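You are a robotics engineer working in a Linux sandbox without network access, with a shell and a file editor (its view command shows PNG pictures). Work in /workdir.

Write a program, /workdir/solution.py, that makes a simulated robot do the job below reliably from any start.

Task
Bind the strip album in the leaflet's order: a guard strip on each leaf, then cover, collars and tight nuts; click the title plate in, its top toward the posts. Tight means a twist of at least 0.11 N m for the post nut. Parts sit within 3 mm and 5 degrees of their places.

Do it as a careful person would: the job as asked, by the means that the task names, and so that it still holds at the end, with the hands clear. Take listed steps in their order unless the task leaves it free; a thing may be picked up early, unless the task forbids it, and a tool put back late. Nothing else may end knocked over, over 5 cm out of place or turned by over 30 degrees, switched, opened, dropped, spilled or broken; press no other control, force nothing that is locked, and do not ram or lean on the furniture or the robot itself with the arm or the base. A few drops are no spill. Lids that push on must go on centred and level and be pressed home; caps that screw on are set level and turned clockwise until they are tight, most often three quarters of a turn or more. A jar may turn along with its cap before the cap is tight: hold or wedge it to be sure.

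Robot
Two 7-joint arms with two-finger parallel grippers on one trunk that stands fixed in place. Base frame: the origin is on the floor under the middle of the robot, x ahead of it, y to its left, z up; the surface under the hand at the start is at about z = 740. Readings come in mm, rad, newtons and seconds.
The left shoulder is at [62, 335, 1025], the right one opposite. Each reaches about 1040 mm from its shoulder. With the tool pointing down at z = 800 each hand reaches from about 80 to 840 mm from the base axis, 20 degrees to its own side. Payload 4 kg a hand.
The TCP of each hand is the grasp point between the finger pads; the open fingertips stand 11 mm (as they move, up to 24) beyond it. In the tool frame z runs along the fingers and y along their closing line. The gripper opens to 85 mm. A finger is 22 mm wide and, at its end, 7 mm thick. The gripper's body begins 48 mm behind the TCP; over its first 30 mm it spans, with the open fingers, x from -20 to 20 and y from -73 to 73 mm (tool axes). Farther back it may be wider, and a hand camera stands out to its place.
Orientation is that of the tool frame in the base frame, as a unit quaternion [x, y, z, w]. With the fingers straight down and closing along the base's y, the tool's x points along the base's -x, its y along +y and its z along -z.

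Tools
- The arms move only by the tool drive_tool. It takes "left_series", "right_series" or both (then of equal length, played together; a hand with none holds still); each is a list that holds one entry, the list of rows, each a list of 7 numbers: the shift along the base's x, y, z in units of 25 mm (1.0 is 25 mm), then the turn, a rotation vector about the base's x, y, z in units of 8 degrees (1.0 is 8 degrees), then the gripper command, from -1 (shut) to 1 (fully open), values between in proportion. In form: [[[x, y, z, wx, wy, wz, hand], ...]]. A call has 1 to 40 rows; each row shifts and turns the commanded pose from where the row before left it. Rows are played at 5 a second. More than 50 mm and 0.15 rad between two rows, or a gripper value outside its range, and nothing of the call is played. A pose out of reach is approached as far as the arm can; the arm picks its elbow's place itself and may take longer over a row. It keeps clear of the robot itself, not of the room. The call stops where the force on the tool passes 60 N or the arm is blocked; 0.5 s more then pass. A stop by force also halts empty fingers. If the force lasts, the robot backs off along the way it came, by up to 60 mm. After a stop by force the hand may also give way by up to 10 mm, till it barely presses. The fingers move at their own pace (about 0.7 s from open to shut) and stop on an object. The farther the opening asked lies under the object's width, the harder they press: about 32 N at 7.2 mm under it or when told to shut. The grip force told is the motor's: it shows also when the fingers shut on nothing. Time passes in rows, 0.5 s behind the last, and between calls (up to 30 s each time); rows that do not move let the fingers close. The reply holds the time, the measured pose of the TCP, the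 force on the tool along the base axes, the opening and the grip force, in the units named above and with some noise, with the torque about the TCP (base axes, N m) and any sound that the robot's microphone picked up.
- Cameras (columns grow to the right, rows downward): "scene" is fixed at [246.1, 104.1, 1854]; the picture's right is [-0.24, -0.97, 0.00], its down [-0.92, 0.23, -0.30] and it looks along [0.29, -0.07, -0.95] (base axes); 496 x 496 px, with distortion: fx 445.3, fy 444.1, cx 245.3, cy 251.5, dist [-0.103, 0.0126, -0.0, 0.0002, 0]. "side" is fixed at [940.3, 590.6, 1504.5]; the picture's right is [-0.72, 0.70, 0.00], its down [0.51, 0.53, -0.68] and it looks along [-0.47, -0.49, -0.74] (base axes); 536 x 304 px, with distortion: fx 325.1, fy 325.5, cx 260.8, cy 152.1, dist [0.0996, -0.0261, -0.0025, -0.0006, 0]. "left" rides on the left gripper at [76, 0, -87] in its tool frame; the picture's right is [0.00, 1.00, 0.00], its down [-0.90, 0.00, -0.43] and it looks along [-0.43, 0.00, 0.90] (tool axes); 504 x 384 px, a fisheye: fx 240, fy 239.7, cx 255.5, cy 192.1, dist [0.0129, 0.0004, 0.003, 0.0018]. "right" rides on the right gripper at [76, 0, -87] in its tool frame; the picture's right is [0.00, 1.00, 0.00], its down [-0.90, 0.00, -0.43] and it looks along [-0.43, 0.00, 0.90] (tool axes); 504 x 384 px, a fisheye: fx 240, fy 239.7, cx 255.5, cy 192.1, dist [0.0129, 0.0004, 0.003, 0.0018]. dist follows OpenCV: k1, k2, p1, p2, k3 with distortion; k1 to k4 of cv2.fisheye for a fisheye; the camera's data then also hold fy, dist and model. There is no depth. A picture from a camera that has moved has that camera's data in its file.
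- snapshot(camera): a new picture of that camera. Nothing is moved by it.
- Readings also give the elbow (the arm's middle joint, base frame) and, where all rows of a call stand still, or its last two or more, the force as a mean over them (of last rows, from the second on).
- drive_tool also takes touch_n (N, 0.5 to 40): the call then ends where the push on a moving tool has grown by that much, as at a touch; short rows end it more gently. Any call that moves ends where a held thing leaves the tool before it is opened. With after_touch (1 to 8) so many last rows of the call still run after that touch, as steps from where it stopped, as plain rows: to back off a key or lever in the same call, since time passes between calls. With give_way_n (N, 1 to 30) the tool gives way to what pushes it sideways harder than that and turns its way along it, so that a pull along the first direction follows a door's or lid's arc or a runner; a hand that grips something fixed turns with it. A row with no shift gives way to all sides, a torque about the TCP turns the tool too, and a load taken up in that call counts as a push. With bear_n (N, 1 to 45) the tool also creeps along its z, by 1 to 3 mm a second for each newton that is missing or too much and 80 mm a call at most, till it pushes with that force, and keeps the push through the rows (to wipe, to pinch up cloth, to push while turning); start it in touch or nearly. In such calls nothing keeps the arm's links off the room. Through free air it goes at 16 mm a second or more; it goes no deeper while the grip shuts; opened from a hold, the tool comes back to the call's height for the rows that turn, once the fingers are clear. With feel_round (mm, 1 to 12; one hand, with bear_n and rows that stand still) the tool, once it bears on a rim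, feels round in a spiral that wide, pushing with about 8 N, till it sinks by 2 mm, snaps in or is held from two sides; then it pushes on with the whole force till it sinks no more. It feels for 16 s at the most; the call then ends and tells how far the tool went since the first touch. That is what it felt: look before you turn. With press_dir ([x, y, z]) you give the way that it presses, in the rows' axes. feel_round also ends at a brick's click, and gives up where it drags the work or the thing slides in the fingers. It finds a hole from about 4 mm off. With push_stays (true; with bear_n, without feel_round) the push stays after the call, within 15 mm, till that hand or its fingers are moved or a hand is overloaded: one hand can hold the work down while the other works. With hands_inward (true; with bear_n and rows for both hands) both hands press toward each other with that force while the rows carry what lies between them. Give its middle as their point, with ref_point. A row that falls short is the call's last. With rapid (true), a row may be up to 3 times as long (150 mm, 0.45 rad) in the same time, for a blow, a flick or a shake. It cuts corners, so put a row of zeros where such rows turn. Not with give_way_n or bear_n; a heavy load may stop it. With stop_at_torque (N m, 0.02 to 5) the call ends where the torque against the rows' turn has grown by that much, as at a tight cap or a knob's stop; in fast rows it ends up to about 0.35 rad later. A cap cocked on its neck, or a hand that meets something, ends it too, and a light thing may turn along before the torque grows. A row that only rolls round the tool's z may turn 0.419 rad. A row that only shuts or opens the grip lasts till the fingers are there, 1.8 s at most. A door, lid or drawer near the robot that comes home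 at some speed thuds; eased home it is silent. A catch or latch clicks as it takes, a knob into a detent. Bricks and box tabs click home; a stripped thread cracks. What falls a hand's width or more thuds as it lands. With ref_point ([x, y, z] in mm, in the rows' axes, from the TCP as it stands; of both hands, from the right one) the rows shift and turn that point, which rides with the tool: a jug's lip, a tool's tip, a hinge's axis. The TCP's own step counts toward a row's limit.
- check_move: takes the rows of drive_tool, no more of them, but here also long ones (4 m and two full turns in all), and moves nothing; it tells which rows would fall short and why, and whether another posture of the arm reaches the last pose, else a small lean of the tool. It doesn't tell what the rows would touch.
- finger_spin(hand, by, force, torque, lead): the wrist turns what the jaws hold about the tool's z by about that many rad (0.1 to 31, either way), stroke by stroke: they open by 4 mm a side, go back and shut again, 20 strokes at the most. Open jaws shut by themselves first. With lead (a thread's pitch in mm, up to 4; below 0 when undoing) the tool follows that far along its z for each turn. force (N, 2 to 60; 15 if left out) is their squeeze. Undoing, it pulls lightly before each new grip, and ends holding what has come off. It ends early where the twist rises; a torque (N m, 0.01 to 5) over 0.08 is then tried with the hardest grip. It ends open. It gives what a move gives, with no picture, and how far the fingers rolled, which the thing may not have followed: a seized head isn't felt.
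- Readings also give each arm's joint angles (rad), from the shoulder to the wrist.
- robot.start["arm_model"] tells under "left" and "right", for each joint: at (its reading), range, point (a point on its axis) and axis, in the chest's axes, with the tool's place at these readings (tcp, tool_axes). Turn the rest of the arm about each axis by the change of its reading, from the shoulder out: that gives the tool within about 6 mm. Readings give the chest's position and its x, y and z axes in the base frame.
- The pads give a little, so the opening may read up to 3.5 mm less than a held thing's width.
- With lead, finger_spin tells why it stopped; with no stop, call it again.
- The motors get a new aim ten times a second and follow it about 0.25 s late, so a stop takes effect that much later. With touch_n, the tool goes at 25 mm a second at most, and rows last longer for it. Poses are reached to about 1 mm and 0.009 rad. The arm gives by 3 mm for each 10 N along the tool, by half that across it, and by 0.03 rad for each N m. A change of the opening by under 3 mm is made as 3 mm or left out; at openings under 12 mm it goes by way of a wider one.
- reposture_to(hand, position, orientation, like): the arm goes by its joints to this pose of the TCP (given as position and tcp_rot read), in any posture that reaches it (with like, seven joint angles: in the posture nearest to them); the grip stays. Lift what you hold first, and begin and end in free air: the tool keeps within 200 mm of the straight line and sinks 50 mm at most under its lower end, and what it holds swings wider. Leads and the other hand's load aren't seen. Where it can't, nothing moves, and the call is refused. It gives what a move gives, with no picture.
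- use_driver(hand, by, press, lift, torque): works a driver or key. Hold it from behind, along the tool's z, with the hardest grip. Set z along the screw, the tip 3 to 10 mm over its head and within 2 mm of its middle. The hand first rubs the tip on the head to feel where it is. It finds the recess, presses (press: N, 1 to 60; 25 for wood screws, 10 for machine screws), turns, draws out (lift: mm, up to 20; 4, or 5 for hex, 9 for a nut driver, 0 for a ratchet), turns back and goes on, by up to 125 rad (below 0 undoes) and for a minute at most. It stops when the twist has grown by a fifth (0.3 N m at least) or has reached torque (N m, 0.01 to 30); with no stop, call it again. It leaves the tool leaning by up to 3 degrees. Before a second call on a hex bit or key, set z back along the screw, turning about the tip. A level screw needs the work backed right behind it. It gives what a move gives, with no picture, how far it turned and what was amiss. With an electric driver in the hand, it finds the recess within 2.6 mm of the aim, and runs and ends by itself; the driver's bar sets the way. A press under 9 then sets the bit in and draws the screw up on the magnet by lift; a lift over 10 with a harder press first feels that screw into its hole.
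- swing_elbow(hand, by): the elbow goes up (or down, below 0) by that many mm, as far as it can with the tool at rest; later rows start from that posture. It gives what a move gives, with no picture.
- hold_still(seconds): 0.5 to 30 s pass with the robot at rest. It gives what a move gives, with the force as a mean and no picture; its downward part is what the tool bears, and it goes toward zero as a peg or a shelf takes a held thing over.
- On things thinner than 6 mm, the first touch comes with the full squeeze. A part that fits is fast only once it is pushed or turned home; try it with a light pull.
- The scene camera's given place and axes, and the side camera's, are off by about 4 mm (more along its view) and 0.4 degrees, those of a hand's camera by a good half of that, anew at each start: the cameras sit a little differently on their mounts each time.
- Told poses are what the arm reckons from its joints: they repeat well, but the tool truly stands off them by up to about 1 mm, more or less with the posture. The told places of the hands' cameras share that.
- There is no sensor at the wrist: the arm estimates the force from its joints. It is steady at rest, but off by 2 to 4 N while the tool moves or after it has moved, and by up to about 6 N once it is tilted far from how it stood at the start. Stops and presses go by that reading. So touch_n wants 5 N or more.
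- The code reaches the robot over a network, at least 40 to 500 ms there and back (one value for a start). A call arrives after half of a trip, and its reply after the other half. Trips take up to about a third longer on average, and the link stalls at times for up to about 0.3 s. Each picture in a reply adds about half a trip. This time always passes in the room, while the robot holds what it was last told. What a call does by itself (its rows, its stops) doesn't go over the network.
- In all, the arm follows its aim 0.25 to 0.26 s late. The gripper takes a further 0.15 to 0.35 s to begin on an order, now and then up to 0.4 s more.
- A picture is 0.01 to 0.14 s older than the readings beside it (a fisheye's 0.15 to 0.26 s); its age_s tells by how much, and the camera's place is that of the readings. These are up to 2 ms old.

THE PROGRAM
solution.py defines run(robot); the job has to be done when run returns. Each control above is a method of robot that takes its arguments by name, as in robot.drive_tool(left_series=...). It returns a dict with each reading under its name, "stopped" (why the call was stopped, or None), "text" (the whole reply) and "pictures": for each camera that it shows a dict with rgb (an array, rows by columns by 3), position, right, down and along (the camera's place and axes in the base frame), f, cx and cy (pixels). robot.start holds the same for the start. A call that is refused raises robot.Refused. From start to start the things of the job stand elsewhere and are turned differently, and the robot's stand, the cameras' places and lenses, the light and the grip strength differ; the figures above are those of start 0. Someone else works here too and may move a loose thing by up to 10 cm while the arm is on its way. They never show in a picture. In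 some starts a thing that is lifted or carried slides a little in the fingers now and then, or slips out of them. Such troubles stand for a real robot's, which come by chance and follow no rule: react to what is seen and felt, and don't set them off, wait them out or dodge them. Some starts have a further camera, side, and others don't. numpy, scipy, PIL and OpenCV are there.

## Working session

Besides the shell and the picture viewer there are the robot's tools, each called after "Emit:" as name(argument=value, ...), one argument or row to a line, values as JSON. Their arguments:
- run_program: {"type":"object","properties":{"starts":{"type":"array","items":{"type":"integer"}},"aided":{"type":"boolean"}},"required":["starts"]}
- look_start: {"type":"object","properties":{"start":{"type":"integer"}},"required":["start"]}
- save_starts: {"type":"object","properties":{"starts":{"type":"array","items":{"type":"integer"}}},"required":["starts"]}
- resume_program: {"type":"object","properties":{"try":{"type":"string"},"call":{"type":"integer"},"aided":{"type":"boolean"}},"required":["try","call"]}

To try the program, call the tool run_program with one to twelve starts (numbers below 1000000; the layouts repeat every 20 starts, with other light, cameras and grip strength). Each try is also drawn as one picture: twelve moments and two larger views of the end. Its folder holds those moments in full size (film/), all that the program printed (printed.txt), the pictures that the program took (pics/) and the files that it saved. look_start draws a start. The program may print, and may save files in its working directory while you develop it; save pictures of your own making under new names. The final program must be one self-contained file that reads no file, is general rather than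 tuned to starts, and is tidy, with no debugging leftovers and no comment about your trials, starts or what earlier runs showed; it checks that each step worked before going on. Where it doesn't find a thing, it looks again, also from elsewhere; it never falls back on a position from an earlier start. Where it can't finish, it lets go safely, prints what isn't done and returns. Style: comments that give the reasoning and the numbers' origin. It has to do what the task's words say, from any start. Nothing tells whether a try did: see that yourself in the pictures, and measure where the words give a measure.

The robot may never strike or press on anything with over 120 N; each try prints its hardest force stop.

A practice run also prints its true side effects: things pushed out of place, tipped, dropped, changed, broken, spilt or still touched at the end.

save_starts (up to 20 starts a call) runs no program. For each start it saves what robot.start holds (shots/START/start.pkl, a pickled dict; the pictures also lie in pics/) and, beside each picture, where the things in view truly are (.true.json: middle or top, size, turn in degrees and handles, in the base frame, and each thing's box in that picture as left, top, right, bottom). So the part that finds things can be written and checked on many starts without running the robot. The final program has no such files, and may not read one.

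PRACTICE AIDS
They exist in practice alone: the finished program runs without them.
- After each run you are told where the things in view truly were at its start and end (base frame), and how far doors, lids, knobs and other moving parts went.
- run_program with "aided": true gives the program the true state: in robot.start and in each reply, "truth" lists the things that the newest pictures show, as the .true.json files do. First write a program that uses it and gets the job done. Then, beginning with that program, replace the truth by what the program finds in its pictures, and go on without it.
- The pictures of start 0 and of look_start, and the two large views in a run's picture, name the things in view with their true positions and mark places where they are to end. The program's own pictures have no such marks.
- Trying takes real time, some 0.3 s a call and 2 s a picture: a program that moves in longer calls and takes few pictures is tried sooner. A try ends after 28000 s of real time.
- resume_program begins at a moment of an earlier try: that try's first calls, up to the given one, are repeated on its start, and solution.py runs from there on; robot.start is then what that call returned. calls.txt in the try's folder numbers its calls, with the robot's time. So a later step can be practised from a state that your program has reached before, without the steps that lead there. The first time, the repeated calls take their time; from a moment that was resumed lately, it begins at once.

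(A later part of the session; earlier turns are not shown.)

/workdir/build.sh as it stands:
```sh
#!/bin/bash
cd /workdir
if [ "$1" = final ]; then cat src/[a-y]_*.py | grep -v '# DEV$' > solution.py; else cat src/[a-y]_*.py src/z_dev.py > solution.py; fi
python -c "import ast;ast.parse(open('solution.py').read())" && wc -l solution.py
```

```bash
cd /workdir && cp -r src src_044 && ./build.sh final && wc solution.py && sed -n 1,480p solution.py
```

```text
1876 solution.py
 1876 13115 96116 solution.py
"""Binds the strip album: leaves and guard strips, cover, title plate, collars and nuts."""
import copy
import itertools
from collections import Counter, namedtuple
from contextlib import suppress
from functools import partial

import cv2
import numpy as np
from scipy.optimize import linear_sum_assignment
from scipy.spatial.transform import Rotation

# Lengths are in mm and angles in degrees. A pose is a 4 x 4 matrix in the base frame.
TABLE = 740.0
RAIL = 10.0
POSTS = ((-50.0, 20.0), (50.0, 20.0))
POST_R, SHOULDER, POST_TOP = 2.5, 57.5, 65.5
HOLE_R = 3.2
UP = np.array([0.0, 0.0, 1.0])


# ---------------------------------------------------------------- poses

def pose(x=0.0, y=0.0, z=0.0, yaw=0.0):
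    return twist([x, y, z, 0, 0, yaw])


def twist(six):
    """The pose given by a shift and a rotation vector."""
    out = np.eye(4)
    out[:3, :3] = cv2.Rodrigues(np.radians(np.array(six[3:], float)))[0]
    out[:3, 3] = six[:3]
    return out


def untwist(t):
    return np.r_[t[:3, 3], Rotation.from_matrix(t[:3, :3]).as_rotvec(degrees=True)]


def inv(t):
    return np.linalg.inv(t)


def apply(t, points):
    return np.asarray(points, float) @ t[:3, :3].T + t[:3, 3]


def wrap(angle):
    return (angle + 180.0) % 360.0 - 180.0


def yaw_of(t):
    """Taken from the y axis, which stays level when a part or the tool pitches."""
    return np.degrees(np.arctan2(-t[0, 1], t[1, 1]))


def tilt_of(t):
    return np.degrees(np.arccos(min(1.0, abs(t[2, 2]))))


def at_height(t, z):
    out = t.copy()
    out[2, 3] = z
    return out


def levelled(t, z=None):
    return pose(*t[:2, 3], t[2, 3] if z is None else z, yaw_of(t))


def apart(a, b):
    return np.hypot(*(a[:2, 3] - b[:2, 3]))


def plane(where, half, step):
    """A grid of points on the x-y plane of a pose, with its rows along y."""
    nx, ny = (int(round(h / step)) for h in half)
    y, x = np.mgrid[-ny:ny + 1, -nx:nx + 1] * float(step)
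    return apply(where, np.dstack([x, y, 0 * x]))


def outside(points, where, size):
    """How far points are from a box that stands centred on a pose; negative inside it.
    A size without a height gives the distance from the footprint."""
    local = apply(inv(where), points) - (0, 0, size[-1] / 2)
    over = np.abs(local[..., :len(size)]) - np.array(size) / 2
    return np.linalg.norm(np.maximum(over, 0), axis=-1) + np.minimum(over.max(-1), 0)


DOWN = twist([0, 0, 0, 0, 180, 0])
FLIP = pose(yaw=180)


# ---------------------------------------------------------------- pictures

def reach(gap):
    """How far the fingertips stand beyond the TCP. They swing on 57.5 mm links:
    11 mm when open, 20 at a gap of 56 and 24.5 when nearly shut."""
    return np.sqrt(57.5 ** 2 - (gap / 2 - 5.6) ** 2) - 33.0


class View:
    """A picture with its camera's geometry."""

    def __init__(self, picture):
        self.rgb = np.asarray(picture["rgb"], np.float32)
        self.focal = np.array([picture["f"], picture.get("fy", picture["f"])])
        self.centre = np.array([picture["cx"], picture["cy"]])
        self.dist = np.r_[np.asarray(picture.get("dist", []), float), np.zeros(5)]
        self.fisheye = picture.get("model") == "fisheye"
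        axes = np.array([picture["right"], picture["down"], picture["along"]], float).T
        self.pose = twist([*picture["position"], *Rotation.from_matrix(axes).as_rotvec(degrees=True)])
        self.hand, self.blockers = None, []
        self.clear = np.zeros(self.rgb.shape[:2], np.uint8)
        self.clear[3:-3, 3:-3] = 1

    def project(self, points, camera=None):
        c = apply(inv(self.pose if camera is None else camera), points)
        k = self.dist
        if self.fisheye:
            r = np.hypot(c[..., 0], c[..., 1]) + 1e-9
            t = np.arctan2(r, c[..., 2])
            q = t * t
            xy = c[..., :2] * (t * (1 + q * (k[0] + q * (k[1] + q * (k[2] + q * k[3])))) / r)[..., None]
        else:
            a, b = np.moveaxis(np.clip(c[..., :2] / np.maximum(c[..., 2:], 1.0), -1.3, 1.3), -1, 0)
            q = a * a + b * b
            s = 1 + q * (k[0] + q * (k[1] + q * k[4]))
            xy = np.stack([a * s + 2 * k[2] * a * b + k[3] * (q + 2 * a * a),
                           b * s + 2 * k[3] * a * b + k[2] * (q + 2 * b * b)], -1)
        return xy * self.focal + self.centre

    def ride(self, hand, mount, gap):
        """Puts the camera on a hand and masks the gripper and the fisheye's dark corners."""
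        self.hand, self.pose = hand, hand @ mount
        rows, cols = self.clear.shape
        v, u = np.mgrid[:rows, :cols]
        self.clear[np.hypot(u - self.centre[0], v - self.centre[1]) > 1.08 * self.focal[0]] = 0
        tip, y = reach(gap), gap / 2
        solids = [[(12, y - .7, tip + 1), (12, y + 8.5, tip + 1), (12, y - .7, tip - 39), (12, y + 20, tip - 39)],
                  [(15, y + 3, tip - 36), (15, y + 39, tip - 41), (15, 76, -56), (15, 60, -80), (15, 12, -80)],
                  [(20, y + 1, tip - 42), (20, y + 16, tip - 42), (20, 6, -80), (20, 22, -80)],
                  [(22, 0, -53), (22, 40, -53), (38, 0, -84), (38, 40, -84)]]
        for solid, side in itertools.product(solids, (1, -1)):
            corners = [(s * a, side * b, c) for a, b, c in solid for s in (1, -1)]
            hull = cv2.convexHull(self.project(apply(hand @ DOWN, corners)).round().astype(np.int32))
            cv2.fillConvexPoly(self.clear, hull, 0)
        return self

    def toned(self, tone):
        """The view in shades of grey, as given by one of the tone functions."""
        out = copy.copy(self)
        out.rgb = np.dstack([np.clip(tone(*np.moveaxis(self.rgb, 2, 0)), 0, 255)] * 3)
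        return out

    def sample(self, uv):
        flat = uv.reshape(len(uv), -1, 2).astype(np.float32)
        colour = cv2.remap(self.rgb, flat[..., 0], flat[..., 1], cv2.INTER_CUBIC)
        return np.clip(colour, 0, 255).reshape(*uv.shape[:-1], 3)

    def sees(self, points, uv=None):
        """Which points are in the picture and not behind the gripper or a known box."""
        uv = self.project(points) if uv is None else uv
        pixel = np.clip(uv.round().astype(int), 0, np.array(self.clear.shape[::-1]) - 1)
        ok = self.clear[pixel[..., 1], pixel[..., 0]] > 0
        for where, size in self.blockers:
            ok &= ~behind_box(apply(inv(where), points), apply(inv(where), self.pose[:3, 3]), size, 1.2)
        return ok

    def plan(self, where, half, step):
        """The picture redrawn on the x-y plane of a pose (rows along its y), and where that is valid."""
        points = plane(where, half, step)
        uv = self.project(points)
        return self.sample(uv), self.sees(points, uv)


def behind_box(points, eye, size, margin):
    """Whether a box that stands centred on z = 0 lies between the points and the eye."""
    high = np.array([size[0] / 2 + margin, size[1] / 2 + margin, size[2]])
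    ray = eye - points + 1e-9
    a, b = (high * (-1, -1, 0) - points) / ray, (high - points) / ray
    leaves = np.maximum(a, b).min(-1)
    return (np.minimum(a, b).max(-1) < leaves) & (leaves > 0)


def brass(red, green, blue):
    """Brass mirrors the room, so its brightness is patchy, but its lack of blue is even."""
    return 300 * (1.3 * green - 0.3 * red - blue) / (green + 20)


def gleam(red, green, blue):
    """Brass together with the white glare on it, which has more blue than the surroundings."""
    return np.minimum(160, brass(red, green, blue) + 2 * np.maximum(0, blue - cv2.medianBlur(np.uint8(blue), 75)))


def white(red, green, blue):
    """White differs most from wood in blue, which is also the last colour to wash out."""
    return blue


def black(red, green, blue):
    """Black plastic shines grey at some angles, so it is told by being neither bright nor warm."""
    return 200 - 0.4 * red - 0.8 * (red - blue)


def paper(red, green, blue):
    """Paper in shade is no brighter than the wood, but it is less warm."""
    return 400 * blue / (red + 20) - 150


def dark(red, green, blue):
    """By the logarithm, print stands out from its paper as much in shade as in the sun."""
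    return 330 - 60 * np.log(green + 8)


def chroma(red, green, blue):
    """Colour without brightness: the logarithms of red and of blue over green."""
    return np.stack([np.log((red + 8) / (green + 8)), np.log((blue + 8) / (green + 8))], -1)


def toward(colour):
    """The tone that rises from the table's wood toward a colour."""
    a, b = map(float, np.array(colour) / np.hypot(*colour))
    return lambda red, green, blue: 80 + a * (red - green) + b * (blue - green)


# ---------------------------------------------------------------- edge models
# A model maps the camera's place in a part's frame to rows of edge samples. Shade is +1
# where the outside must be the brighter side, -1 for the darker and 0 for either.
POINT, OUT, ALONG, SHADE = slice(0, 3), slice(3, 6), slice(6, 9), 9


def segment(a, b, outward, shade=0, pitch=3.0):
    a, b = np.array(a, float), np.array(b, float)
    length = np.linalg.norm(b - a)
    s = np.linspace(1.2, length - 1.2, max(2, int(length / pitch)))[:, None] / length
    return np.hstack([a + s * (b - a), np.tile([*outward, *(b - a) / length, shade], (len(s), 1))])


def rectangle(half_x, y0, y1, z, shade=0):
    """Ends are sampled more densely than sides: they alone fix the lengthwise place."""
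    return np.vstack([segment((-half_x, y0, z), (half_x, y0, z), (0, -1, 0), shade),
                      segment((-half_x, y1, z), (half_x, y1, z), (0, 1, 0), shade),
                      segment((-half_x, y0, z), (-half_x, y1, z), (-1, 0, 0), shade, 1.8),
                      segment((half_x, y0, z), (half_x, y1, z), (1, 0, 0), shade, 1.8)])


def ring(x, y, z, radius, shade=0, count=16):
    a = (np.arange(count) + 0.5) * 2 * np.pi / count
    out = np.c_[np.cos(a), np.sin(a), 0 * a]
    return np.c_[(x, y, z) + radius * out, out, np.cross(UP, out), 0 * a + shade]


def facing(edges, eye):
    """How wide a wall 1 mm high below each edge looks from the eye; negative if it faces away."""
    to_eye = eye - edges[:, POINT]
    return (to_eye * edges[:, OUT]).sum(1) / np.abs(to_eye[:, 2])


def outline(edges, height, eye):
    """A prism's silhouette: the lower edge where the wall faces the eye, else the upper one."""
    out = edges.copy()
    out[facing(edges, eye) > 0, 2] -= height
    return out


def bore(x, y, z, depth, eye, shade=0):
    """A hole's rim, without the side where its wall shows and blurs into the top face."""
    rim = ring(x, y, z, HOLE_R, shade, 20)
    return rim[-facing(rim, eye) * depth < 0.9]


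def flanks(x, y, z0, z1, radius, eye):
    """The two silhouette lines of an upright cylinder."""
    to_eye = np.array([eye[0] - x, eye[1] - y, 0.0])
    far = np.linalg.norm(to_eye)
    if far < 4 * radius:
        return np.zeros((0, 10))
    lean, lines = radius / far, []
    for side in (1, -1):
        out = (lean * to_eye + side * np.sqrt(1 - lean ** 2) * np.cross(UP, to_eye)) / far
        lines.append(segment((x, y, z0) + radius * out, (x, y, z1) + radius * out, out, 0, 1.8))
    return np.vstack(lines)


# ---------------------------------------------------------------- fitting edge models

class Fit:
    """A fitted pose; support is the share of the visible edge samples that the picture bears out."""

    def __init__(self, where, support, count, fix=None):
        self.pose, self.support, self.count, self.fix = where, support, count, fix


def find_edges(view, camera, where, model, span):
    """Searches span pixels across each visible edge sample. Gives the samples, the pixels
    found, the normals, each edge's polarity, and which searches found anything."""
    edges = model(apply(inv(where), camera[:3, 3]))
    edges = edges[view.sees(apply(where, edges[:, POINT]))]
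    if not len(edges):
        return np.zeros((0, 3)), np.zeros((0, 2)), np.zeros((0, 2)), np.zeros(0), np.zeros(0, bool)
    uv, out, along = (view.project(apply(where, edges[:, POINT] + 0.05 * step), camera)
                      for step in (0, edges[:, OUT], edges[:, ALONG]))
    along = (along - uv) / (np.linalg.norm(along - uv, axis=1)[:, None] + 1e-12)
    normal = along[:, ::-1] * (1, -1)
    normal *= np.sign((normal * (out - uv)).sum(1))[:, None]
    s = np.arange(-span - 1.0, span + 1.01, 0.25)
    line = uv[:, None] + s[:, None] * normal[:, None]
    colour = sum(view.sample(line + k * along[:, None]) for k in (-1.2, 0, 1.2)) / 3
    rise, s = colour[:, 6:] - colour[:, :-6], s[3:-3]
    polarity = np.sign(rise @ (0.2, 0.7, 0.1))
    # Contrast counts relative to the brightness at that place, so shade does not hide an edge.
    strength = np.linalg.norm(rise, axis=2) / np.sqrt(colour.mean((1, 2)) + 20)[:, None]
    a, b, c = strength[:, :-2], strength[:, 1:-1], strength[:, 2:]
    peak = (b >= a) & (b > c) & (b > 0.9) & (polarity[:, 1:-1] * edges[:, SHADE, None] >= 0)
    best = (peak * b / (1 + (s[1:-1] / span) ** 2)).argmax(1)
    row = np.arange(len(uv))
    a, b, c = a[row, best], b[row, best], c[row, best]
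    offset = s[best + 1] + 0.125 * np.clip((a - c) / (a - 2 * b + c - 1e-9), -1, 1)
    return edges[:, POINT], uv + offset[:, None] * normal, normal, polarity[row, best + 1], peak.any(1)


def fit(views, model, guess, sigma, spans=(4, 3, 2, 1.5), mount_sigma=(0,) * 6):
    """Robust least squares of a model's edges on pictures. sigma tells how far the part may be
    from the guess, along and about its own axes; mount_sigma does so for the camera's mount.
    One more unknown takes up bloom: blur shifts every edge toward its dark side."""
    sigma = np.r_[sigma, mount_sigma, 0.4]
    free, x = np.flatnonzero(sigma), np.zeros(13)

    def residuals(x):
        where, fix = guess @ twist(x[:6]), twist(x[6:12])
        return np.concatenate([((view.project(apply(where, p), view.pose @ fix) - uv) * n).sum(1) - x[12] * sign
                               for view, (p, uv, n, sign, _) in zip(views, found)])

    for span in spans:
        found = [find_edges(v, v.pose @ twist(x[6:12]), guess @ twist(x[:6]), model, span) for v in views]
        ok = np.concatenate([f[4] for f in found])
        if ok.sum() < 6:
            return Fit(guess, 0.0, len(ok))
        r = residuals(x)
        slope = np.array([(residuals(x + 1e-3 * np.eye(13)[i]) - r) * 1e3 for i in free]).T
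        for scale in span * np.array([0.7, 0.5, 0.35, 0.3, 0.3]):
            w = 2.0 * ok / (1 + (r / scale) ** 2) ** 2
            step = np.linalg.solve(slope.T @ (slope * w[:, None]) + np.diag(sigma[free] ** -2.0),
                                   -slope.T @ (w * r) - x[free] / sigma[free] ** 2)
            x[free] += step
            r = r + slope @ step
    good = np.split(ok & (np.abs(r) < 0.7), np.cumsum([len(f[4]) for f in found])[:-1])
    support = min(g.sum() / max(len(g), 8) for g in good)
    return Fit(guess @ twist(x[:6]), support, len(ok), twist(x[6:12]))


def edge_field(view, where, half, step, tone):
    """Edges on a plane as vectors whose length levels off at 1, so that an outline counts by how
    complete it is, not by its contrast. Without a tone, the angles are doubled to drop the polarity."""
    image, valid = (view.toned(tone) if tone else view).plan(where, half, step)
    image = cv2.GaussianBlur(image, (0, 0), 0.7)
    gx, gy = (cv2.Sobel(image, cv2.CV_32F, i, 1 - i) / 8 for i in (1, 0))
    power = (gx * gx + gy * gy).sum(2)
    if tone:
        field = -np.dstack([gx[..., 0], gy[..., 0]]) * np.sqrt(3 * power)[..., None]
        faint = 60.0
    else:
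        field = np.dstack([(gx * gx - gy * gy).sum(2), 2 * (gx * gy).sum(2)])
        faint = 0.3 * (cv2.blur(image.mean(2), (7, 7)) + 20)
    field *= (cv2.erode(np.uint8(valid), np.ones((3, 3))) / (power + faint))[..., None]
    return cv2.GaussianBlur(field, (0, 0), 0.6)


def score_map(view, edges, where, half, turns, step, tone=None):
    """For each place within half of a pose: how well level edges match there, and at which turn."""
    radius = int(np.hypot(edges[:, 0], edges[:, 1]).max() / step) + 2
    field = edge_field(view, where @ pose(z=edges[:, 2].max()), np.add(half, radius * step), step, tone)
    best = turn = None
    for angle in turns:
        cell = (apply(pose(yaw=angle), edges[:, POINT])[:, :2] / step).round().astype(int) + radius
        phase = (1 if tone else 2) * (np.arctan2(edges[:, 4], edges[:, 3]) + np.radians(angle))
        template = np.zeros((2 * radius + 1, 2 * radius + 1, 2), np.float32)
        np.add.at(template, (cell[:, 1], cell[:, 0]), np.c_[np.cos(phase), np.sin(phase)] / len(edges))
        score = cv2.matchTemplate(field, template, cv2.TM_CCORR)
        if best is None:
            best, turn = score, np.full(score.shape, float(angle))
        turn[score > best] = angle
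        best = np.maximum(best, score)
    return best, turn


def peak(score, turn, where, step):
    """The highest score of a map and its pose."""
    row, col = np.unravel_index(score.argmax(), score.shape)
    return score[row, col], where @ pose((col - score.shape[1] // 2) * step, (row - score.shape[0] // 2) * step,
                                         0, turn[row, col])


# ---------------------------------------------------------------- the parts
# A part's frame has its origin under its middle, x along it and y toward the posts' side.
# Outlines are drawn 0.2 mm inside the nominal size because the edges are eased.

def leaf_edges(eye):
    body = outline(rectangle(71.8, -27.8, 10.3, 6), 6, eye)
    hinge = outline(rectangle(71.8, 12.5, 27.8, 2), 2, eye)
    return np.vstack([body[body[:, 4] < 0.5], hinge[hinge[:, 4] > -0.5], rectangle(55.3, -22.0, 3.4, 6, -1)]
                     + [bore(x, y, 2, 2, eye) for x, y in POSTS])


def strip_edges(eye):
    return np.vstack([outline(rectangle(71.9, -7.4, 7.4, 4, -1), 0, eye)]
                     + [bore(x, 0, 4, 0, eye, 1) for x, _ in POSTS])


def cover_edges(eye):
    return np.vstack([outline(rectangle(74.8, -28.8, 28.8, 7), 7, eye), rectangle(29.6, -19.5, 1.6, 7)]
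                     + [bore(x, y, 7, 7, eye) for x, y in POSTS])


def board_outline(eye):
    return outline(rectangle(74.8, -29.8, 29.8, 7.7, 1), 7.4, eye)


def post_edges(eye, foot):
    """Both posts above a height. The tip is chamfered over its last 1.2 mm."""
    edges = []
    for x, y in POSTS:
        tip = ring(x, y, POST_TOP - 1.2, POST_R, 0, 12)
        slant = facing(tip, eye)
        edges += [flanks(x, y, foot, POST_TOP - 1, POST_R, eye), tip[(slant < 0.02) & (slant > -1)]]
    return np.vstack(edges)


def board_edges(eye):
    return np.vstack([board_outline(eye), post_edges(eye, 20)])


def plate_edges(eye):
    return outline(rectangle(28.8, -9.7, 9.7, 9), 8.7, eye)


def collar_edges(eye):
    return np.vstack([outline(ring(0, 0, 6, 8.9, 0, 36), 6, eye), ring(0, 0, 6, HOLE_R, 0, 12)])


def nut_edges(eye):
    return outline(ring(0, 0, 8, 10.5, -1, 40), 7.8, eye)


def wheel_edges(radius, half, eye):
    """The silhouette of a disc that is seen nearly edge on. Its frame is at its centre."""
    edges = [flanks(0, 0, -half, half, radius, eye)]
    for side in (1, -1):
        rim = ring(0, 0, side * half, radius, 0, 32)
        rim = rim[(facing(rim, eye) > 0) != (side * eye[2] > half)]
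        rim[:, OUT] += side * UP
        edges.append(rim)
    return np.vstack(edges) - np.eye(10)[SHADE]


class Kind:
    """A kind of part: its size, its edge model, its chroma less that of the wood, the tone in
    which it stands out, the height of what it is laid out on, and its bite: how far above its
    underside the fingertips end in a grip. Grips are as deep as rack and seat allow, up to
    10.5 mm, so that a part which slides in the fingers is still held."""

    def __init__(self, name, size, edges, colour, tone=None, base=RAIL, bite=-8.5):
        self.name, self.size, self.edges, self.base, self.bite = name, size, edges, base, bite
        self.colour, self.tone = np.array(colour), tone or toward(colour)
        self.length, self.width, self.height = size
        self.round, self.long = self.length == self.width, self.length > 100
        # Glare turns a flat face of brass or of a warm colour white.
        self.tones = [self.tone, white] if colour[1] < -0.2 and not self.round else [self.tone]
        if self.round:
            self.contour = ring(0, 0, 0.6 * self.height, self.width / 2 + 0.4, 0, 32)
        else:
            self.contour = rectangle(self.length / 2, -self.width / 2, self.width / 2, self.height - 1)

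    def dip(self, where):
        """How far a tilted part's lowest corner is below its middle."""
        return np.abs(where[2, :2]) @ self.size[:2] / 2

    def turns(self, span, step):
        """Turns up to span either way, so close that the part's ends move by 1.5 steps between them."""
```

```bash
cd /workdir && sed -n 480,960p solution.py
```

```text
        """Turns up to span either way, so close that the part's ends move by 1.5 steps between them."""
        return [0] if self.round else np.linspace(-span, span, 2 * int(span * self.length / (170 * step) + 1) + 1)


MAROON = (0.4, 0.33)
BOARD = Kind("back board", (150, 60, 8), board_edges, MAROON, base=0, bite=0.3)
# In the leaflet's order, from the bottom up. BODY is the width of a leaf without its hinge.
LEAVES = [Kind(name + " leaf", (144, 56, 6), leaf_edges, colour) for name, colour in (
    ("yellow", (0.01, -0.57)), ("blue", (-0.51, 0.64)), ("red", (0.62, 0.2)),
    ("green", (-0.6, -0.11)), ("orange", (0.29, -0.31)), ("purple", (0.1, 0.75)))]
BODY = 38.5
HUES = dict(zip(LEAVES, (45, 216, 3, 130, 25, 268)))
STRIP = Kind("guard strip", (144, 15, 4), strip_edges, (-0.15, 0.2), white, bite=-6.5)
COVER = Kind("cover", (150, 58, 7), cover_edges, MAROON, bite=-3.5)
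PLATE = Kind("title plate", (58, 20, 9), plate_edges, (0.08, -0.69), brass, bite=2.8)
COLLAR = Kind("collar", (18, 18, 6), collar_edges, (-0.12, 0.22), black, base=0, bite=0.0)
NUT = Kind("nut", (21, 21, 11), nut_edges, (0.1, -0.8), brass, base=0, bite=0.3)


# ---------------------------------------------------------------- finding things from afar

def sight(views, contour, turns, tone, where, half, most, taken=(), step=2.5):
    """The places outside the taken boxes where at least two views show a contour, the best first.
    Each comes with its score and with the pose that each view gives it. The fixed camera may be
    30 mm off, and all its pictures count as one view."""
    half = np.round(np.array(half) / step) * step
    scores, turned = (np.array(a) for a in zip(*(score_map(v, contour, where, half, turns, step, tone) for v in views)))
    fixed = np.array([v.hand is None for v in views])
    slack = np.where(fixed, 30.0, 5.0)
    near = np.array([cv2.dilate(s, np.ones((2 * int(d / step) + 1,) * 2)) for s, d in zip(scores, slack)])
    second = np.sort([*near[~fixed], near[fixed].max(0, initial=0)], 0)[-2]
    trusted = scores * np.where(fixed, 0.7, 1.0)[:, None, None]
    total = (second + trusted.max(0)) / 2
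    turn = np.take_along_axis(turned, trusted.argmax(0)[None], 0)[0]
    points = plane(where, half, step)
    for box, size in taken:
        total[outside(points, box, size[:2]) < 4] = 0
    finds = []
    for _ in range(most):
        score, found = peak(total, turn, where, step)
        off = outside(points, found, (0, 0))
        seen = [(v, *peak(s * (off <= d), t, where, step)) for v, s, t, d in zip(views, scores, turned, slack)]
        finds.append((score, found, [(v, p) for v, s, p in seen if s > 0.75 * score]))
        size = 2 * np.abs(contour[:, :2]).max(0)
        total[outside(points, found, size) < max(size.min() / 2 - 2, 9)] = 0
    return finds


WOOD = (0.19, -0.3)


def mismatch(kind, sightings):
    """How far a thing's chroma is from that of a kind. The wood around it gives the camera's cast, and
    only the half of its face without gloss counts. In sunlight the strong colours are cut off at 255,
    so the expected ones are too; where two are, the view hardly counts."""
    errors, weights = [0.3], [1e-3]
    for view, where in sightings:
        face = view.plan(where @ pose(z=kind.height - 1), 0.46 * np.array(kind.size[:2]) - 3, 2)[0].reshape(-1, 3)
        face = np.median(face[np.argsort(chroma(*face.T) @ kind.colour)[len(face) // 2:]], 0)
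        around, wood = view.plan(at_height(where, TABLE), (200, 200), 6)
        red, green, blue = np.moveaxis(around, 2, 0)
        wood &= (blue <= green) & (green <= red + 5) & (green > 0.7 * red) & (blue > 0.5 * green) & (red < 245)
        warmth, coolth = kind.colour + (np.median(chroma(*around[wood].T), 0) if wood.sum() > 100 else WOOD)
        ratios = np.exp([warmth, 0, coolth])
        expected = np.minimum((face[ratios.argmin()] + 8) * ratios / ratios.min() - 8, 255)
        errors.append(np.linalg.norm(chroma(*face) - chroma(*expected)))
        weights.append(0.1 if np.median(face) > 240 else 1.0)
    return np.average(errors, 0, weights)


def find(kind, views, where, half, most, taken):
    """Likely poses of parts of a kind, the best first, each with a merit from its outline and colour.
    A matt part's chroma varies by 0.1 with the light, that of the dark or shiny ones by more."""
    step = 4.0 if kind.width > 50 else 2.5
    leeway = 0.25 if kind.tone is brass else 0.15 if kind in (BOARD, COVER) else 0.1
    rated = [(score - max(0.0, mismatch(kind, seen) - leeway), found) for tone in kind.tones for score, found, seen
             in sight(views, kind.contour, kind.turns(90, step), tone, where, half, most + 3, taken, step)]
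    finds = []
    for merit, found in sorted(rated, key=lambda item: -item[0]):
        if all(outside(found[:3, 3], better, kind.size[:2]) > 0.6 * kind.width for _, better in finds):
            finds.append((merit, found))
    return finds[:most]


def tint(view, leaf):
    """The saturation and hue of the half of a leaf's face that is without print. Sunlight pales
    orange and yellow from a saturation of 0.68 and lifts their hue toward 60; this is undone."""
    face = view.plan(leaf @ pose(z=5), (66, 24), 2)[0].reshape(-1, 3)
    face = np.median(face[np.argsort(face.min(1) / (face.max(1) + 1))[:len(face) // 2]], 0)
    hue, saturation, _ = cv2.cvtColor(face[None, None], cv2.COLOR_RGB2HSV)[0, 0]
    return saturation, hue * np.sqrt(min(1.0, saturation / 0.68)) if hue < 70 else hue


def find_leaves(kinds, views, where, half, taken):
    """Leaves as pairs of kind and pose. One in the sun may be as pale as the wood, so they are told
    by their outline and print, which two views must bear out. The colours are then dealt out among
    them, each leaf's hue coming from the view in which it is the least washed out."""
    model, leaves, hues = kinds[0], [], []
    finds = [found for tone in [kind.tone for kind in kinds] + [white] for found in sight(
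        views, model.contour, model.turns(90, 4), tone, where, half, 8 if tone is white else 3, taken, 4)]
    for _, rough, seen in sorted(finds, key=lambda found: -found[0]):
        if all(outside(rough[:3, 3], leaf, model.size[:2]) > 0 for leaf in leaves):
            fits = [(view, match(view, model, [p, p @ FLIP], [4, 4, 3, 2, 2, 3])) for view, p in seen]
            tints = [tint(view, found.pose) for view, found in fits if found.support > FOUND]
            if len(tints) >= 2:
                leaves.append(rough)
                hues.append(max(tints)[1])
    errors = np.abs(wrap(np.subtract.outer([HUES[kind] for kind in kinds], hues)))
    return [(kinds[i], leaves[j]) for i, j in zip(*linear_sum_assignment(np.minimum(errors, 40) ** 2)) if errors[i, j] < 35]


# The leaflet is an A3 sheet that leans back by 35 degrees. Its frame is at the middle of its
# foot, with x pointing behind it; SHEET is the frame of its face, with y up the slope.
SHEET = pose(yaw=-90) @ twist([0, 0, 0, 55, 0, 0])


def find_leaflet(views):
    """Of all long edges on the table, the one with a slope above it that shows the leaflet's last drawing:
    the album from above, at full size, 118 mm right of the sheet's middle and 46 up."""
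    def by_drawing(foot):
        score, drawing, _ = sight(views, rectangle(75, -30, 30, 5), [0], dark, foot @ SHEET @ pose(118, 46), (400, 8), 1, step=4)[0]
        return score, foot @ pose(0, (inv(foot) @ drawing)[1, 3] + 118)

    edge = segment((0, -212, 1), (0, 212, 1), (-1, 0, 0))
    feet = [foot for tone in (paper, None) for _, foot, _ in sight(
        views, edge, np.arange(-36, 37, 1.5), tone, pose(720, 0, TABLE), (220, 240), 12, step=4)]
    _, rough = max(map(by_drawing, feet), key=lambda found: found[0])
    return sight(views, edge, np.arange(-6, 7, 1.5), paper, rough, (32, 4), 1, step=4)[0][1]


# ---------------------------------------------------------------- measuring from close up
# A model on its part has a support of 0.7 to 1; turned end for end, or on another thing, it has less.
FOUND, CERTAIN = 0.68, 0.87


def match(view, kind, guesses, sigma, edges=None):
    """The best fit from several guesses; the later ones are left out once a fit is certain."""
    best, shadings = None, [view.toned(tone) for tone in {PLATE: [brass], NUT: [brass, gleam]}.get(kind, [])] + [view]
    for guess in guesses:
        for shaded in shadings:
            found = fit([shaded], edges or kind.edges, guess, sigma, (5, 4, 3, 2, 1.5))
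            if best is None or found.support > best.support + 0.04:
                best = found
            if best.support > CERTAIN:
                return best
    return best


def on_level(view, kind, where, z):
    """Where a part would have to lie on another level to show at the same place in a view."""
    eye, middle = view.pose[:3, 3], apply(where, kind.height / 2 * UP)
    x, y, _ = eye + (middle - eye) * (z + kind.height / 2 - eye[2]) / (middle[2] - eye[2])
    return pose(x, y, z, yaw_of(where))


def measure(view, kind, guess, levels=(), lies_flat=False):
    """A part within 30 mm and 12 degrees of a guess, at the guess's height or on one of the levels.
    Only a long part's size tells its height and tilt, unless it is known to lie flat; where these
    are within their noise of a level, it is taken to lie flat there."""
    def guesses():
        yield guess if kind.long else levelled(guess)
        for z, tone in itertools.product(heights, kind.tones):
            flat = levelled(guess, z)
            _, rough = peak(*score_map(view, kind.contour, flat, (30, 30), kind.turns(12, 1.5), 1.5, tone), flat, 1.5)
            yield rough
            if kind.long:
                yield rough @ FLIP

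    heights = [guess[2, 3]] + [z for z in levels if abs(z - guess[2, 3]) > 2]
    in_plane = [3, 3, 0.3, 0, 0, 0 if kind.round else 3]
    found = match(view, kind, guesses(), [4, 4, 5, 4, 4, 4] if kind.long and not lies_flat else in_plane)
    z = min(levels or heights, key=lambda level: abs(level - found.pose[2, 3]))
    if kind.long and abs(z - found.pose[2, 3]) < 2.9 and np.abs(found.pose[2, :2] * kind.size[:2]).max() < 6:
        found.pose = match(view, kind, [on_level(view, kind, found.pose, z)], in_plane).pose
    return found


def measure_leaning(view, kind, guess, levels):
    """A long part within 50 mm and 24 degrees of a guess that leans on something or hangs on the posts, with
    its low edge among some levels. A face seen edge on would fit any line, so it has to be turned toward the camera."""
    def shows_face(where):
        eye = apply(inv(where), view.pose[:3, 3])
        return eye[2] > 0.4 * np.linalg.norm(eye)

    finds, leans = [], [(roll, 0) for roll in (-60, -42, -22, 0, 22, 42, 60)] + [(0, -18), (0, 18)]
    for lean, z in itertools.product(leans, np.arange(min(levels), max(levels) + 5, 10)):
        slope = levelled(guess) @ twist([0, 0, 0, *lean, 0])
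        slope = at_height(slope, z + kind.dip(slope))
        if shows_face(slope):
            finds.append(peak(*score_map(view, kind.contour, slope, (50, 50), kind.turns(24, 2.5), 2.5, kind.tone), slope, 2.5))
    roughs = [rough for _, rough in sorted(finds, key=lambda found: -found[0])[:14]] + [guess]
    found = match(view, kind, (rough @ turn for rough in roughs for turn in (pose(), FLIP)), [6, 6, 10, 10, 8, 5])
    return found if found.support > 0.78 and shows_face(found.pose) else Fit(guess, 0.0, 0)


def overlap(shaded, points):
    """The overlap of the hull of some points with the bright patch there, as a share of both together."""
    hull = cv2.fillConvexPoly(np.zeros_like(shaded.clear), cv2.convexHull(shaded.project(points).round().astype(np.int32)), 1)
    inside, near, grey = hull > 0, cv2.dilate(hull, np.ones((15, 15))) > 0, shaded.rgb[..., 0]
    if not inside.any():
        return 0.0
    bright, dim = np.median(grey[inside]), np.percentile(grey[near & ~inside], 30)
    patch = near & (grey > max((bright + dim) / 2, dim + 30))
    return (patch & inside).sum() / (patch | inside).sum()


def measure_on_rim(view, kind, guess, levels):
    """A round part within 30 mm of a guess that stands on its rim, as a level pose with x along its axis.
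    Edges alone would also fit a rail, so the support is the overlap. A nut's dome counts as 2 mm of rim."""
    radius, half, finds = kind.width / 2, min(kind.height, 10) / 2, []
    model = partial(wheel_edges, radius, half)
    for z, tone in itertools.product(levels, [brass, gleam] if kind is NUT else [kind.tone]):
        flat, shaded = levelled(guess, z), view.toned(tone)
        scores = score_map(view, rectangle(half, -radius, radius, radius), flat, (30, 30), range(0, 180, 10), 1.5, tone)
        rough = peak(*scores, flat, 1.5)[1] @ twist([0, 0, radius, 0, 90, 0])
        wheel = fit([shaded], model, rough, [0.3, 3, 3, 15, 0, 0], (5, 4, 3, 3)).pose
        silhouette = apply(wheel, model(apply(inv(wheel), view.pose[:3, 3]))[:, POINT])
        finds.append(Fit(levelled(wheel, z), overlap(shaded, silhouette), len(silhouette)))
    return max(finds, key=lambda found: found.support)


def shows_hole(view, nut):
    """Whether a nut is upside down. Its hole is at least a third darker than any point of a ring
    around it; the sheen of its dome has no such spot."""
    face = cv2.GaussianBlur(view.plan(nut @ pose(z=10), (9, 9), 0.5)[0][..., :2].mean(2), (0, 0), 1.5)
    around = cv2.erode(face, cv2.circle(np.zeros((19, 19), np.uint8), (9, 9), 9, 1))
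    return (face < 0.83 * around)[12:-12, 12:-12].any()


# The main strokes of the title "COIL STRIPS" on the plate's face, as x0, y0, x1, y1.
TITLE = [(x, -2, x, 2) for x in (-22, -16.6, -13, -10.6, -7.7, 3.7, 7.6, 10, 12.8, 15.7)] + [
    (-7.7, -2.2, -5, -2.2), (-2, 1, 0.6, -1), (2, 2.2, 5.5, 2.2), (17.8, 0.5, 17.8, 2), (19.6, 1, 22.2, -1)]


def uprightness(view, plate):
    """By how much better the title reads with its top toward the plate's y than the other way.
    The letters show darker or brighter than the brass, with what it mirrors, so each quarter
    of the title is matched in the shading that suits it."""
    def detail(image):
        return cv2.GaussianBlur(image, (0, 0), 1) - cv2.GaussianBlur(image, (0, 0), sigmaX=6, sigmaY=1)

    def likeness(template):
        quarters = [[cv2.matchTemplate(image[:, x:x + 73], template[:, x:x + 48], cv2.TM_CCOEFF_NORMED)
                     for image in shadings] for x in range(0, 192, 48)]
        return np.max(quarters, 1).mean(0).max()

    title = np.zeros((28, 192), np.float32)
    for stroke in (4 * np.array(TITLE) + (96, 14, 96, 14)).round().astype(int).tolist():
        cv2.line(title, tuple(stroke[:2]), tuple(stroke[2:]), 1, 3)
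    title = detail(cv2.GaussianBlur(title, (0, 0), 1.2))
    green, yellow = (v.plan(plate @ pose(z=PLATE.height), (27, 6.5), 0.25)[0][..., 1] for v in (view, view.toned(brass)))
    shadings = [detail(green), detail(-green), detail(-yellow)]
    return likeness(title) - likeness(cv2.flip(title, -1))


# ---------------------------------------------------------------- the arms

# With the TCP at this height the fingertips pass 15 mm above a nut on its post.
CLEAR = 850.0
# The wrist's centre lies 309.5 behind the TCP. The elbow's stops keep it between 237 and 736
# from the shoulder; a little is left spare.
WRIST, SPAN = 309.5, (241.0, 733.0)


class Trouble(Exception):
    """A step did not work out."""


class OutOfReach(Trouble):
    """No hand can get at a place."""


class Arm:
    """One arm. Its poses are those of the hand: the TCP with z up, the camera on its -x side
    and the fingers closing along its y. load is the kind of part it holds, held that part's
    pose in the hand, and width its width between the pads."""

    def __init__(self, robot, name):
        self.robot, self.name = robot, name
        self.side = 1 if name == "left" else -1
        self.shoulder = np.array([62.0, 335.0 * self.side, 1025.0])
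        self.load, self.held, self.width, self.heard = None, pose(), 0.0, ""
        self.read(robot.start)
        self.aim, self.order = self.pose, self.gap
        self.mount = inv(self.pose) @ View(robot.start["pictures"][name]).pose

    def read(self, reply):
        tool = np.eye(4)
        tool[:3, :3] = Rotation.from_quat(reply[self.name + "_tcp_rot"]).as_matrix()
        tool[:3, 3] = reply[self.name + "_position"]
        self.pose = tool @ DOWN
        self.gap = reply[self.name + "_finger_gap"]
        self.joints = reply[self.name + "_joint angles"]
        self.wrist = -self.side * np.degrees(self.joints[6])
        self.stopped = reply.get("stopped") or ""
        self.heard += str(reply.get("heard") or "")

    def look(self):
        """The camera's place is derived from the hand's reading: its told place wanders 1 mm against that."""
        picture = self.robot.snapshot(camera=self.name)["pictures"][self.name]
        return View(picture).ride(self.pose, self.mount, self.gap)

    def untwist_shoulder(self):
        """A shoulder that is wound half round reaches the same poses only as far as its stop. With the
        upper arm upright, as it is when parked, it unwinds while the hand stays nearly still."""
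        if self.joints[1] < 0 or abs(self.joints[2]) > 1.5:
            tool = self.pose @ DOWN
            with suppress(self.robot.Refused):
                self.read(self.robot.reposture_to(
                    hand=self.name, position=tool[:3, 3].tolist(), like=[-0.65, 0.1, 0.0, 2.1, 0.0, 1.0, 0.65],
                    orientation=Rotation.from_matrix(tool[:3, :3]).as_quat().tolist()))
            self.aim = self.pose

    def safe_height(self):
        """A load is carried no higher than it takes for its lowest corner to pass 10 mm above the posts."""
        if not self.load:
            return CLEAR
        part = self.pose @ self.held
        hang = self.pose[2, 3] - part[2, 3] + self.load.dip(part)
        return TABLE + POST_TOP + 10 + max(reach(self.gap), hang)

    def easy_yaw(self, where):
        """The wrist is in the middle of its range when the camera is on the side away from the shoulder."""
        x, y, _ = where[:3, 3] - self.shoulder
        return np.degrees(np.arctan2(y, x)) - 180.0

    def winding(self, where):
        return wrap(yaw_of(where) - self.easy_yaw(where))

    def strain(self, where):
        return abs(self.winding(where))

    def _extension(self, where):
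        """The level way from the shoulder to the wrist, its length, and the limits of that length."""
        way = apply(where, WRIST * UP) - self.shoulder
        return way[:2], np.hypot(*way[:2]), np.sqrt(np.maximum(np.square(SPAN) - way[2] ** 2, 0))

    def margin(self, where):
        """How far a pose lies inside the arm's reach, which is taken to end 150 across the middle."""
        _, length, (near, far) = self._extension(where)
        return min(length - near, far - length, self.side * where[1, 3] + 150)

    def _state(self, where):
        """Place, yaw, pitch and roll. Yaw is counted from the wrist's middle, so no turn crosses its stop."""
        yaw, pitch, roll = Rotation.from_matrix(where[:3, :3]).as_euler("ZYX", degrees=True)
        easy = self.easy_yaw(where)
        return np.r_[where[:3, 3], easy + wrap(yaw - easy), pitch, roll]

    def _path(self, targets, step):
        """Poses along straight lines through the targets, each drawn into reach. They are at most
        step mm and 8 degrees apart, or 23 degrees where the hand only rolls."""
        state = self._state(self.aim)
        wound = self.easy_yaw(self.aim) + self.wrist
        state[3] = wound + wrap(state[3] - wound)
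        for target in targets:
            goal = self._state(target)
            change = goal - state
            rolls = np.abs(np.delete(change, 3)).max() < 1e-6 and tilt_of(target) < 0.01
            count = int(max(np.linalg.norm(change[:3]) / step, np.linalg.norm(change[3:]) / (23.1 if rolls else 8))) + 1
            for between in np.linspace(state, goal, count + 1)[1:]:
                where = twist([*between[:3], *Rotation.from_euler("ZYX", between[3:], True).as_rotvec(degrees=True)])
                way, length, limits = self._extension(where)
                yield pose(*way * (np.clip(length, *limits) / length - 1)) @ where
            state = goal

    def push(self, *targets, step=5.0, **options):
        """A move in which the hand may bear on something. Rows add to the commanded pose, which is
        not told, so aim keeps count of it; after a stop it is about where the hand is."""
        grip, rows = float(np.clip(self.order / 42.5 - 1, -1, 1)), []
        for where in list(self._path(targets, step)):
            row = np.r_[(where - self.aim)[:3, 3] / 25, untwist(where @ inv(self.aim))[3:] / 8]
            pieces = int(np.linalg.norm(row[:3]) / 1.95) + 1
            rows += [(row / pieces).round(7).tolist() + [grip]] * pieces
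            self.aim = where
        rows += [[0.0] * 6 + [grip]] * (1 if targets else 2)
        for first in range(0, len(rows), 40):
            try:
                self.read(self.robot.drive_tool(**{self.name + "_series": [rows[first:first + 40]]}, **options))
            except self.robot.Refused as refusal:
                self.stopped = f"refused: {refusal}"
            if self.stopped:
                self.aim = self.pose
                break
        # The pads give by up to 3.5 mm; fingers that close by more have lost their part.
        if self.load and self.gap < self.width - 5:
            raise Trouble(f"the {self.load.name} is not in the fingers")
        if self.stopped and "as much as was asked" not in self.stopped:
            raise Trouble(f"the {self.name} arm {self.stopped}")

    def go(self, *targets, step=40.0):
        """A move through free air. The hand settles up to 0.5 mm off the commanded pose, so one
        reading corrects the count of that pose only in part, unless it is far off."""
        for tolerance in (1.5, 3.0):
            self.push(*targets, step=step)
            off = untwist(inv(self.aim) @ self.pose)
            error = max(np.linalg.norm(off[:3]), np.linalg.norm(off[3:]))
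            if error < tolerance:
                self.aim = self.aim @ twist(0.35 * off)
                return
            if error > 12:
                # More than the count can be off: something holds the hand back, so the push is taken off.
                self.push(self.pose)
                break
            self.aim, targets = self.pose, targets[-1:]
        self.aim = self.pose
        raise Trouble(f"the {self.name} arm fell short")

    def feel(self, target, force=8, step=4.0):
        """Goes toward a target till the hand touches something; tells how far above it the hand stays."""
        self.push(target, step=step, touch_n=force)
        return self.pose[2, 3] - target[2, 3]

    def wriggle(self, depth, radius):
        """Goes down in circles that widen and close again, so that a hole finds its post. The arm is
        soft, 1.2 N for each mm, so what stays caught is pressed only lightly."""
        s = np.linspace(0, 1, 21)[1:]
        circle = radius * np.sqrt(np.abs(np.sin(np.pi * s))) * np.exp(5j * np.pi * s)
        self.push(*(pose(c.real, c.imag, -z) @ self.aim for c, z in zip(circle, depth * s)))

    def ease(self):
        """Takes the downward push off without lifting the hand. Free of it, the hand shows the commanded height."""
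        self.push(at_height(self.aim, self.pose[2, 3]))
        self.aim = at_height(self.aim, self.pose[2, 3])

    def jaws(self, gap):
        self.order = gap
        self.push()

    def grip(self, kind, where, width):
        """Closes 8 mm under the width, for about 23 N. The pads centre and square a flat part."""
        self.load, self.held, self.width = kind, inv(self.pose) @ where, width
        self.jaws(width - 8)
        self.held = inv(self.pose) @ where
        self.held[1, 3] = self.held[1, 1] * (kind.width - width) / 2
        if tilt_of(self.held) < 2:
            self.held = pose(*self.held[:3, 3], 0 if kind.round else 180 * round(yaw_of(self.held) / 180))
        if self.gap > width + 4:
            raise Trouble(f"the fingers did not close on the {kind.name}")

    def look_at_load(self):
        """Measures how the load sits in the hand, and gives the view. A long part can be followed if it
        slides or swings between the pads. In a small one a slide down looks like a shift toward the
        camera, and is taken for one unless it is more than a grip can be off. The near wall of a
        brass part mirrors what is below it, so only its far edges count."""
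        def far_edges(eye):
            edges = kind.edges(eye)
            return edges[facing(edges, eye) < 0.15]

        view, kind = self.look(), self.load
        expected = self.pose @ self.held
        if kind.long:
            slides = (twist([x, 0, z, 0, pitch, 0]) for pitch in (0, 6, -6, 12, -12) for x in (0, 5, -5) for z in (0, -4, -8))
            found = match(view, kind, (expected @ slide for slide in slides), [1.5, 1, 1.5, 1.5, 2, 1])
            sure = found.support > FOUND
        else:
            found = match(view, kind, (self.pose @ pose(x) @ self.held for x in (0, -2.5)), [1.5, 0.3, 0, 0, 0, 0],
                          far_edges if kind.tone is brass else None)
            shift = (inv(self.pose) @ found.pose - self.held)[0, 3]
            sure = found.support > (0.6 if kind is PLATE else 0.45) and abs(shift) < 4.5
            if shift < (-1.5 if kind.tone is brass else -0.8):
                ray = apply(self.held, kind.height / 2 * UP) - self.mount[:3, 3]
                found.pose = expected @ pose(z=-shift * ray[2] / ray[0])
            elif shift > 0 and kind.tone is brass:
                # Glare blooms over the far edge by up to 3 mm, so here the grip tells the place better.
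                found.pose = expected
        if not sure:
            raise Trouble(f"the {kind.name} has shifted in the fingers")
        self.held, view.blockers = inv(self.pose) @ found.pose, [(found.pose, kind.size)]
        return view


# ---------------------------------------------------------------- the album

class Album:
    """The back board's pose, and the parts on it so far with their seats in its frame."""

    def __init__(self, where):
        self.pose, self.parts = where, [(BOARD, pose())]

    def top(self):
        return [(kind, seat) for kind, seat in self.parts if kind.long][-1]
```

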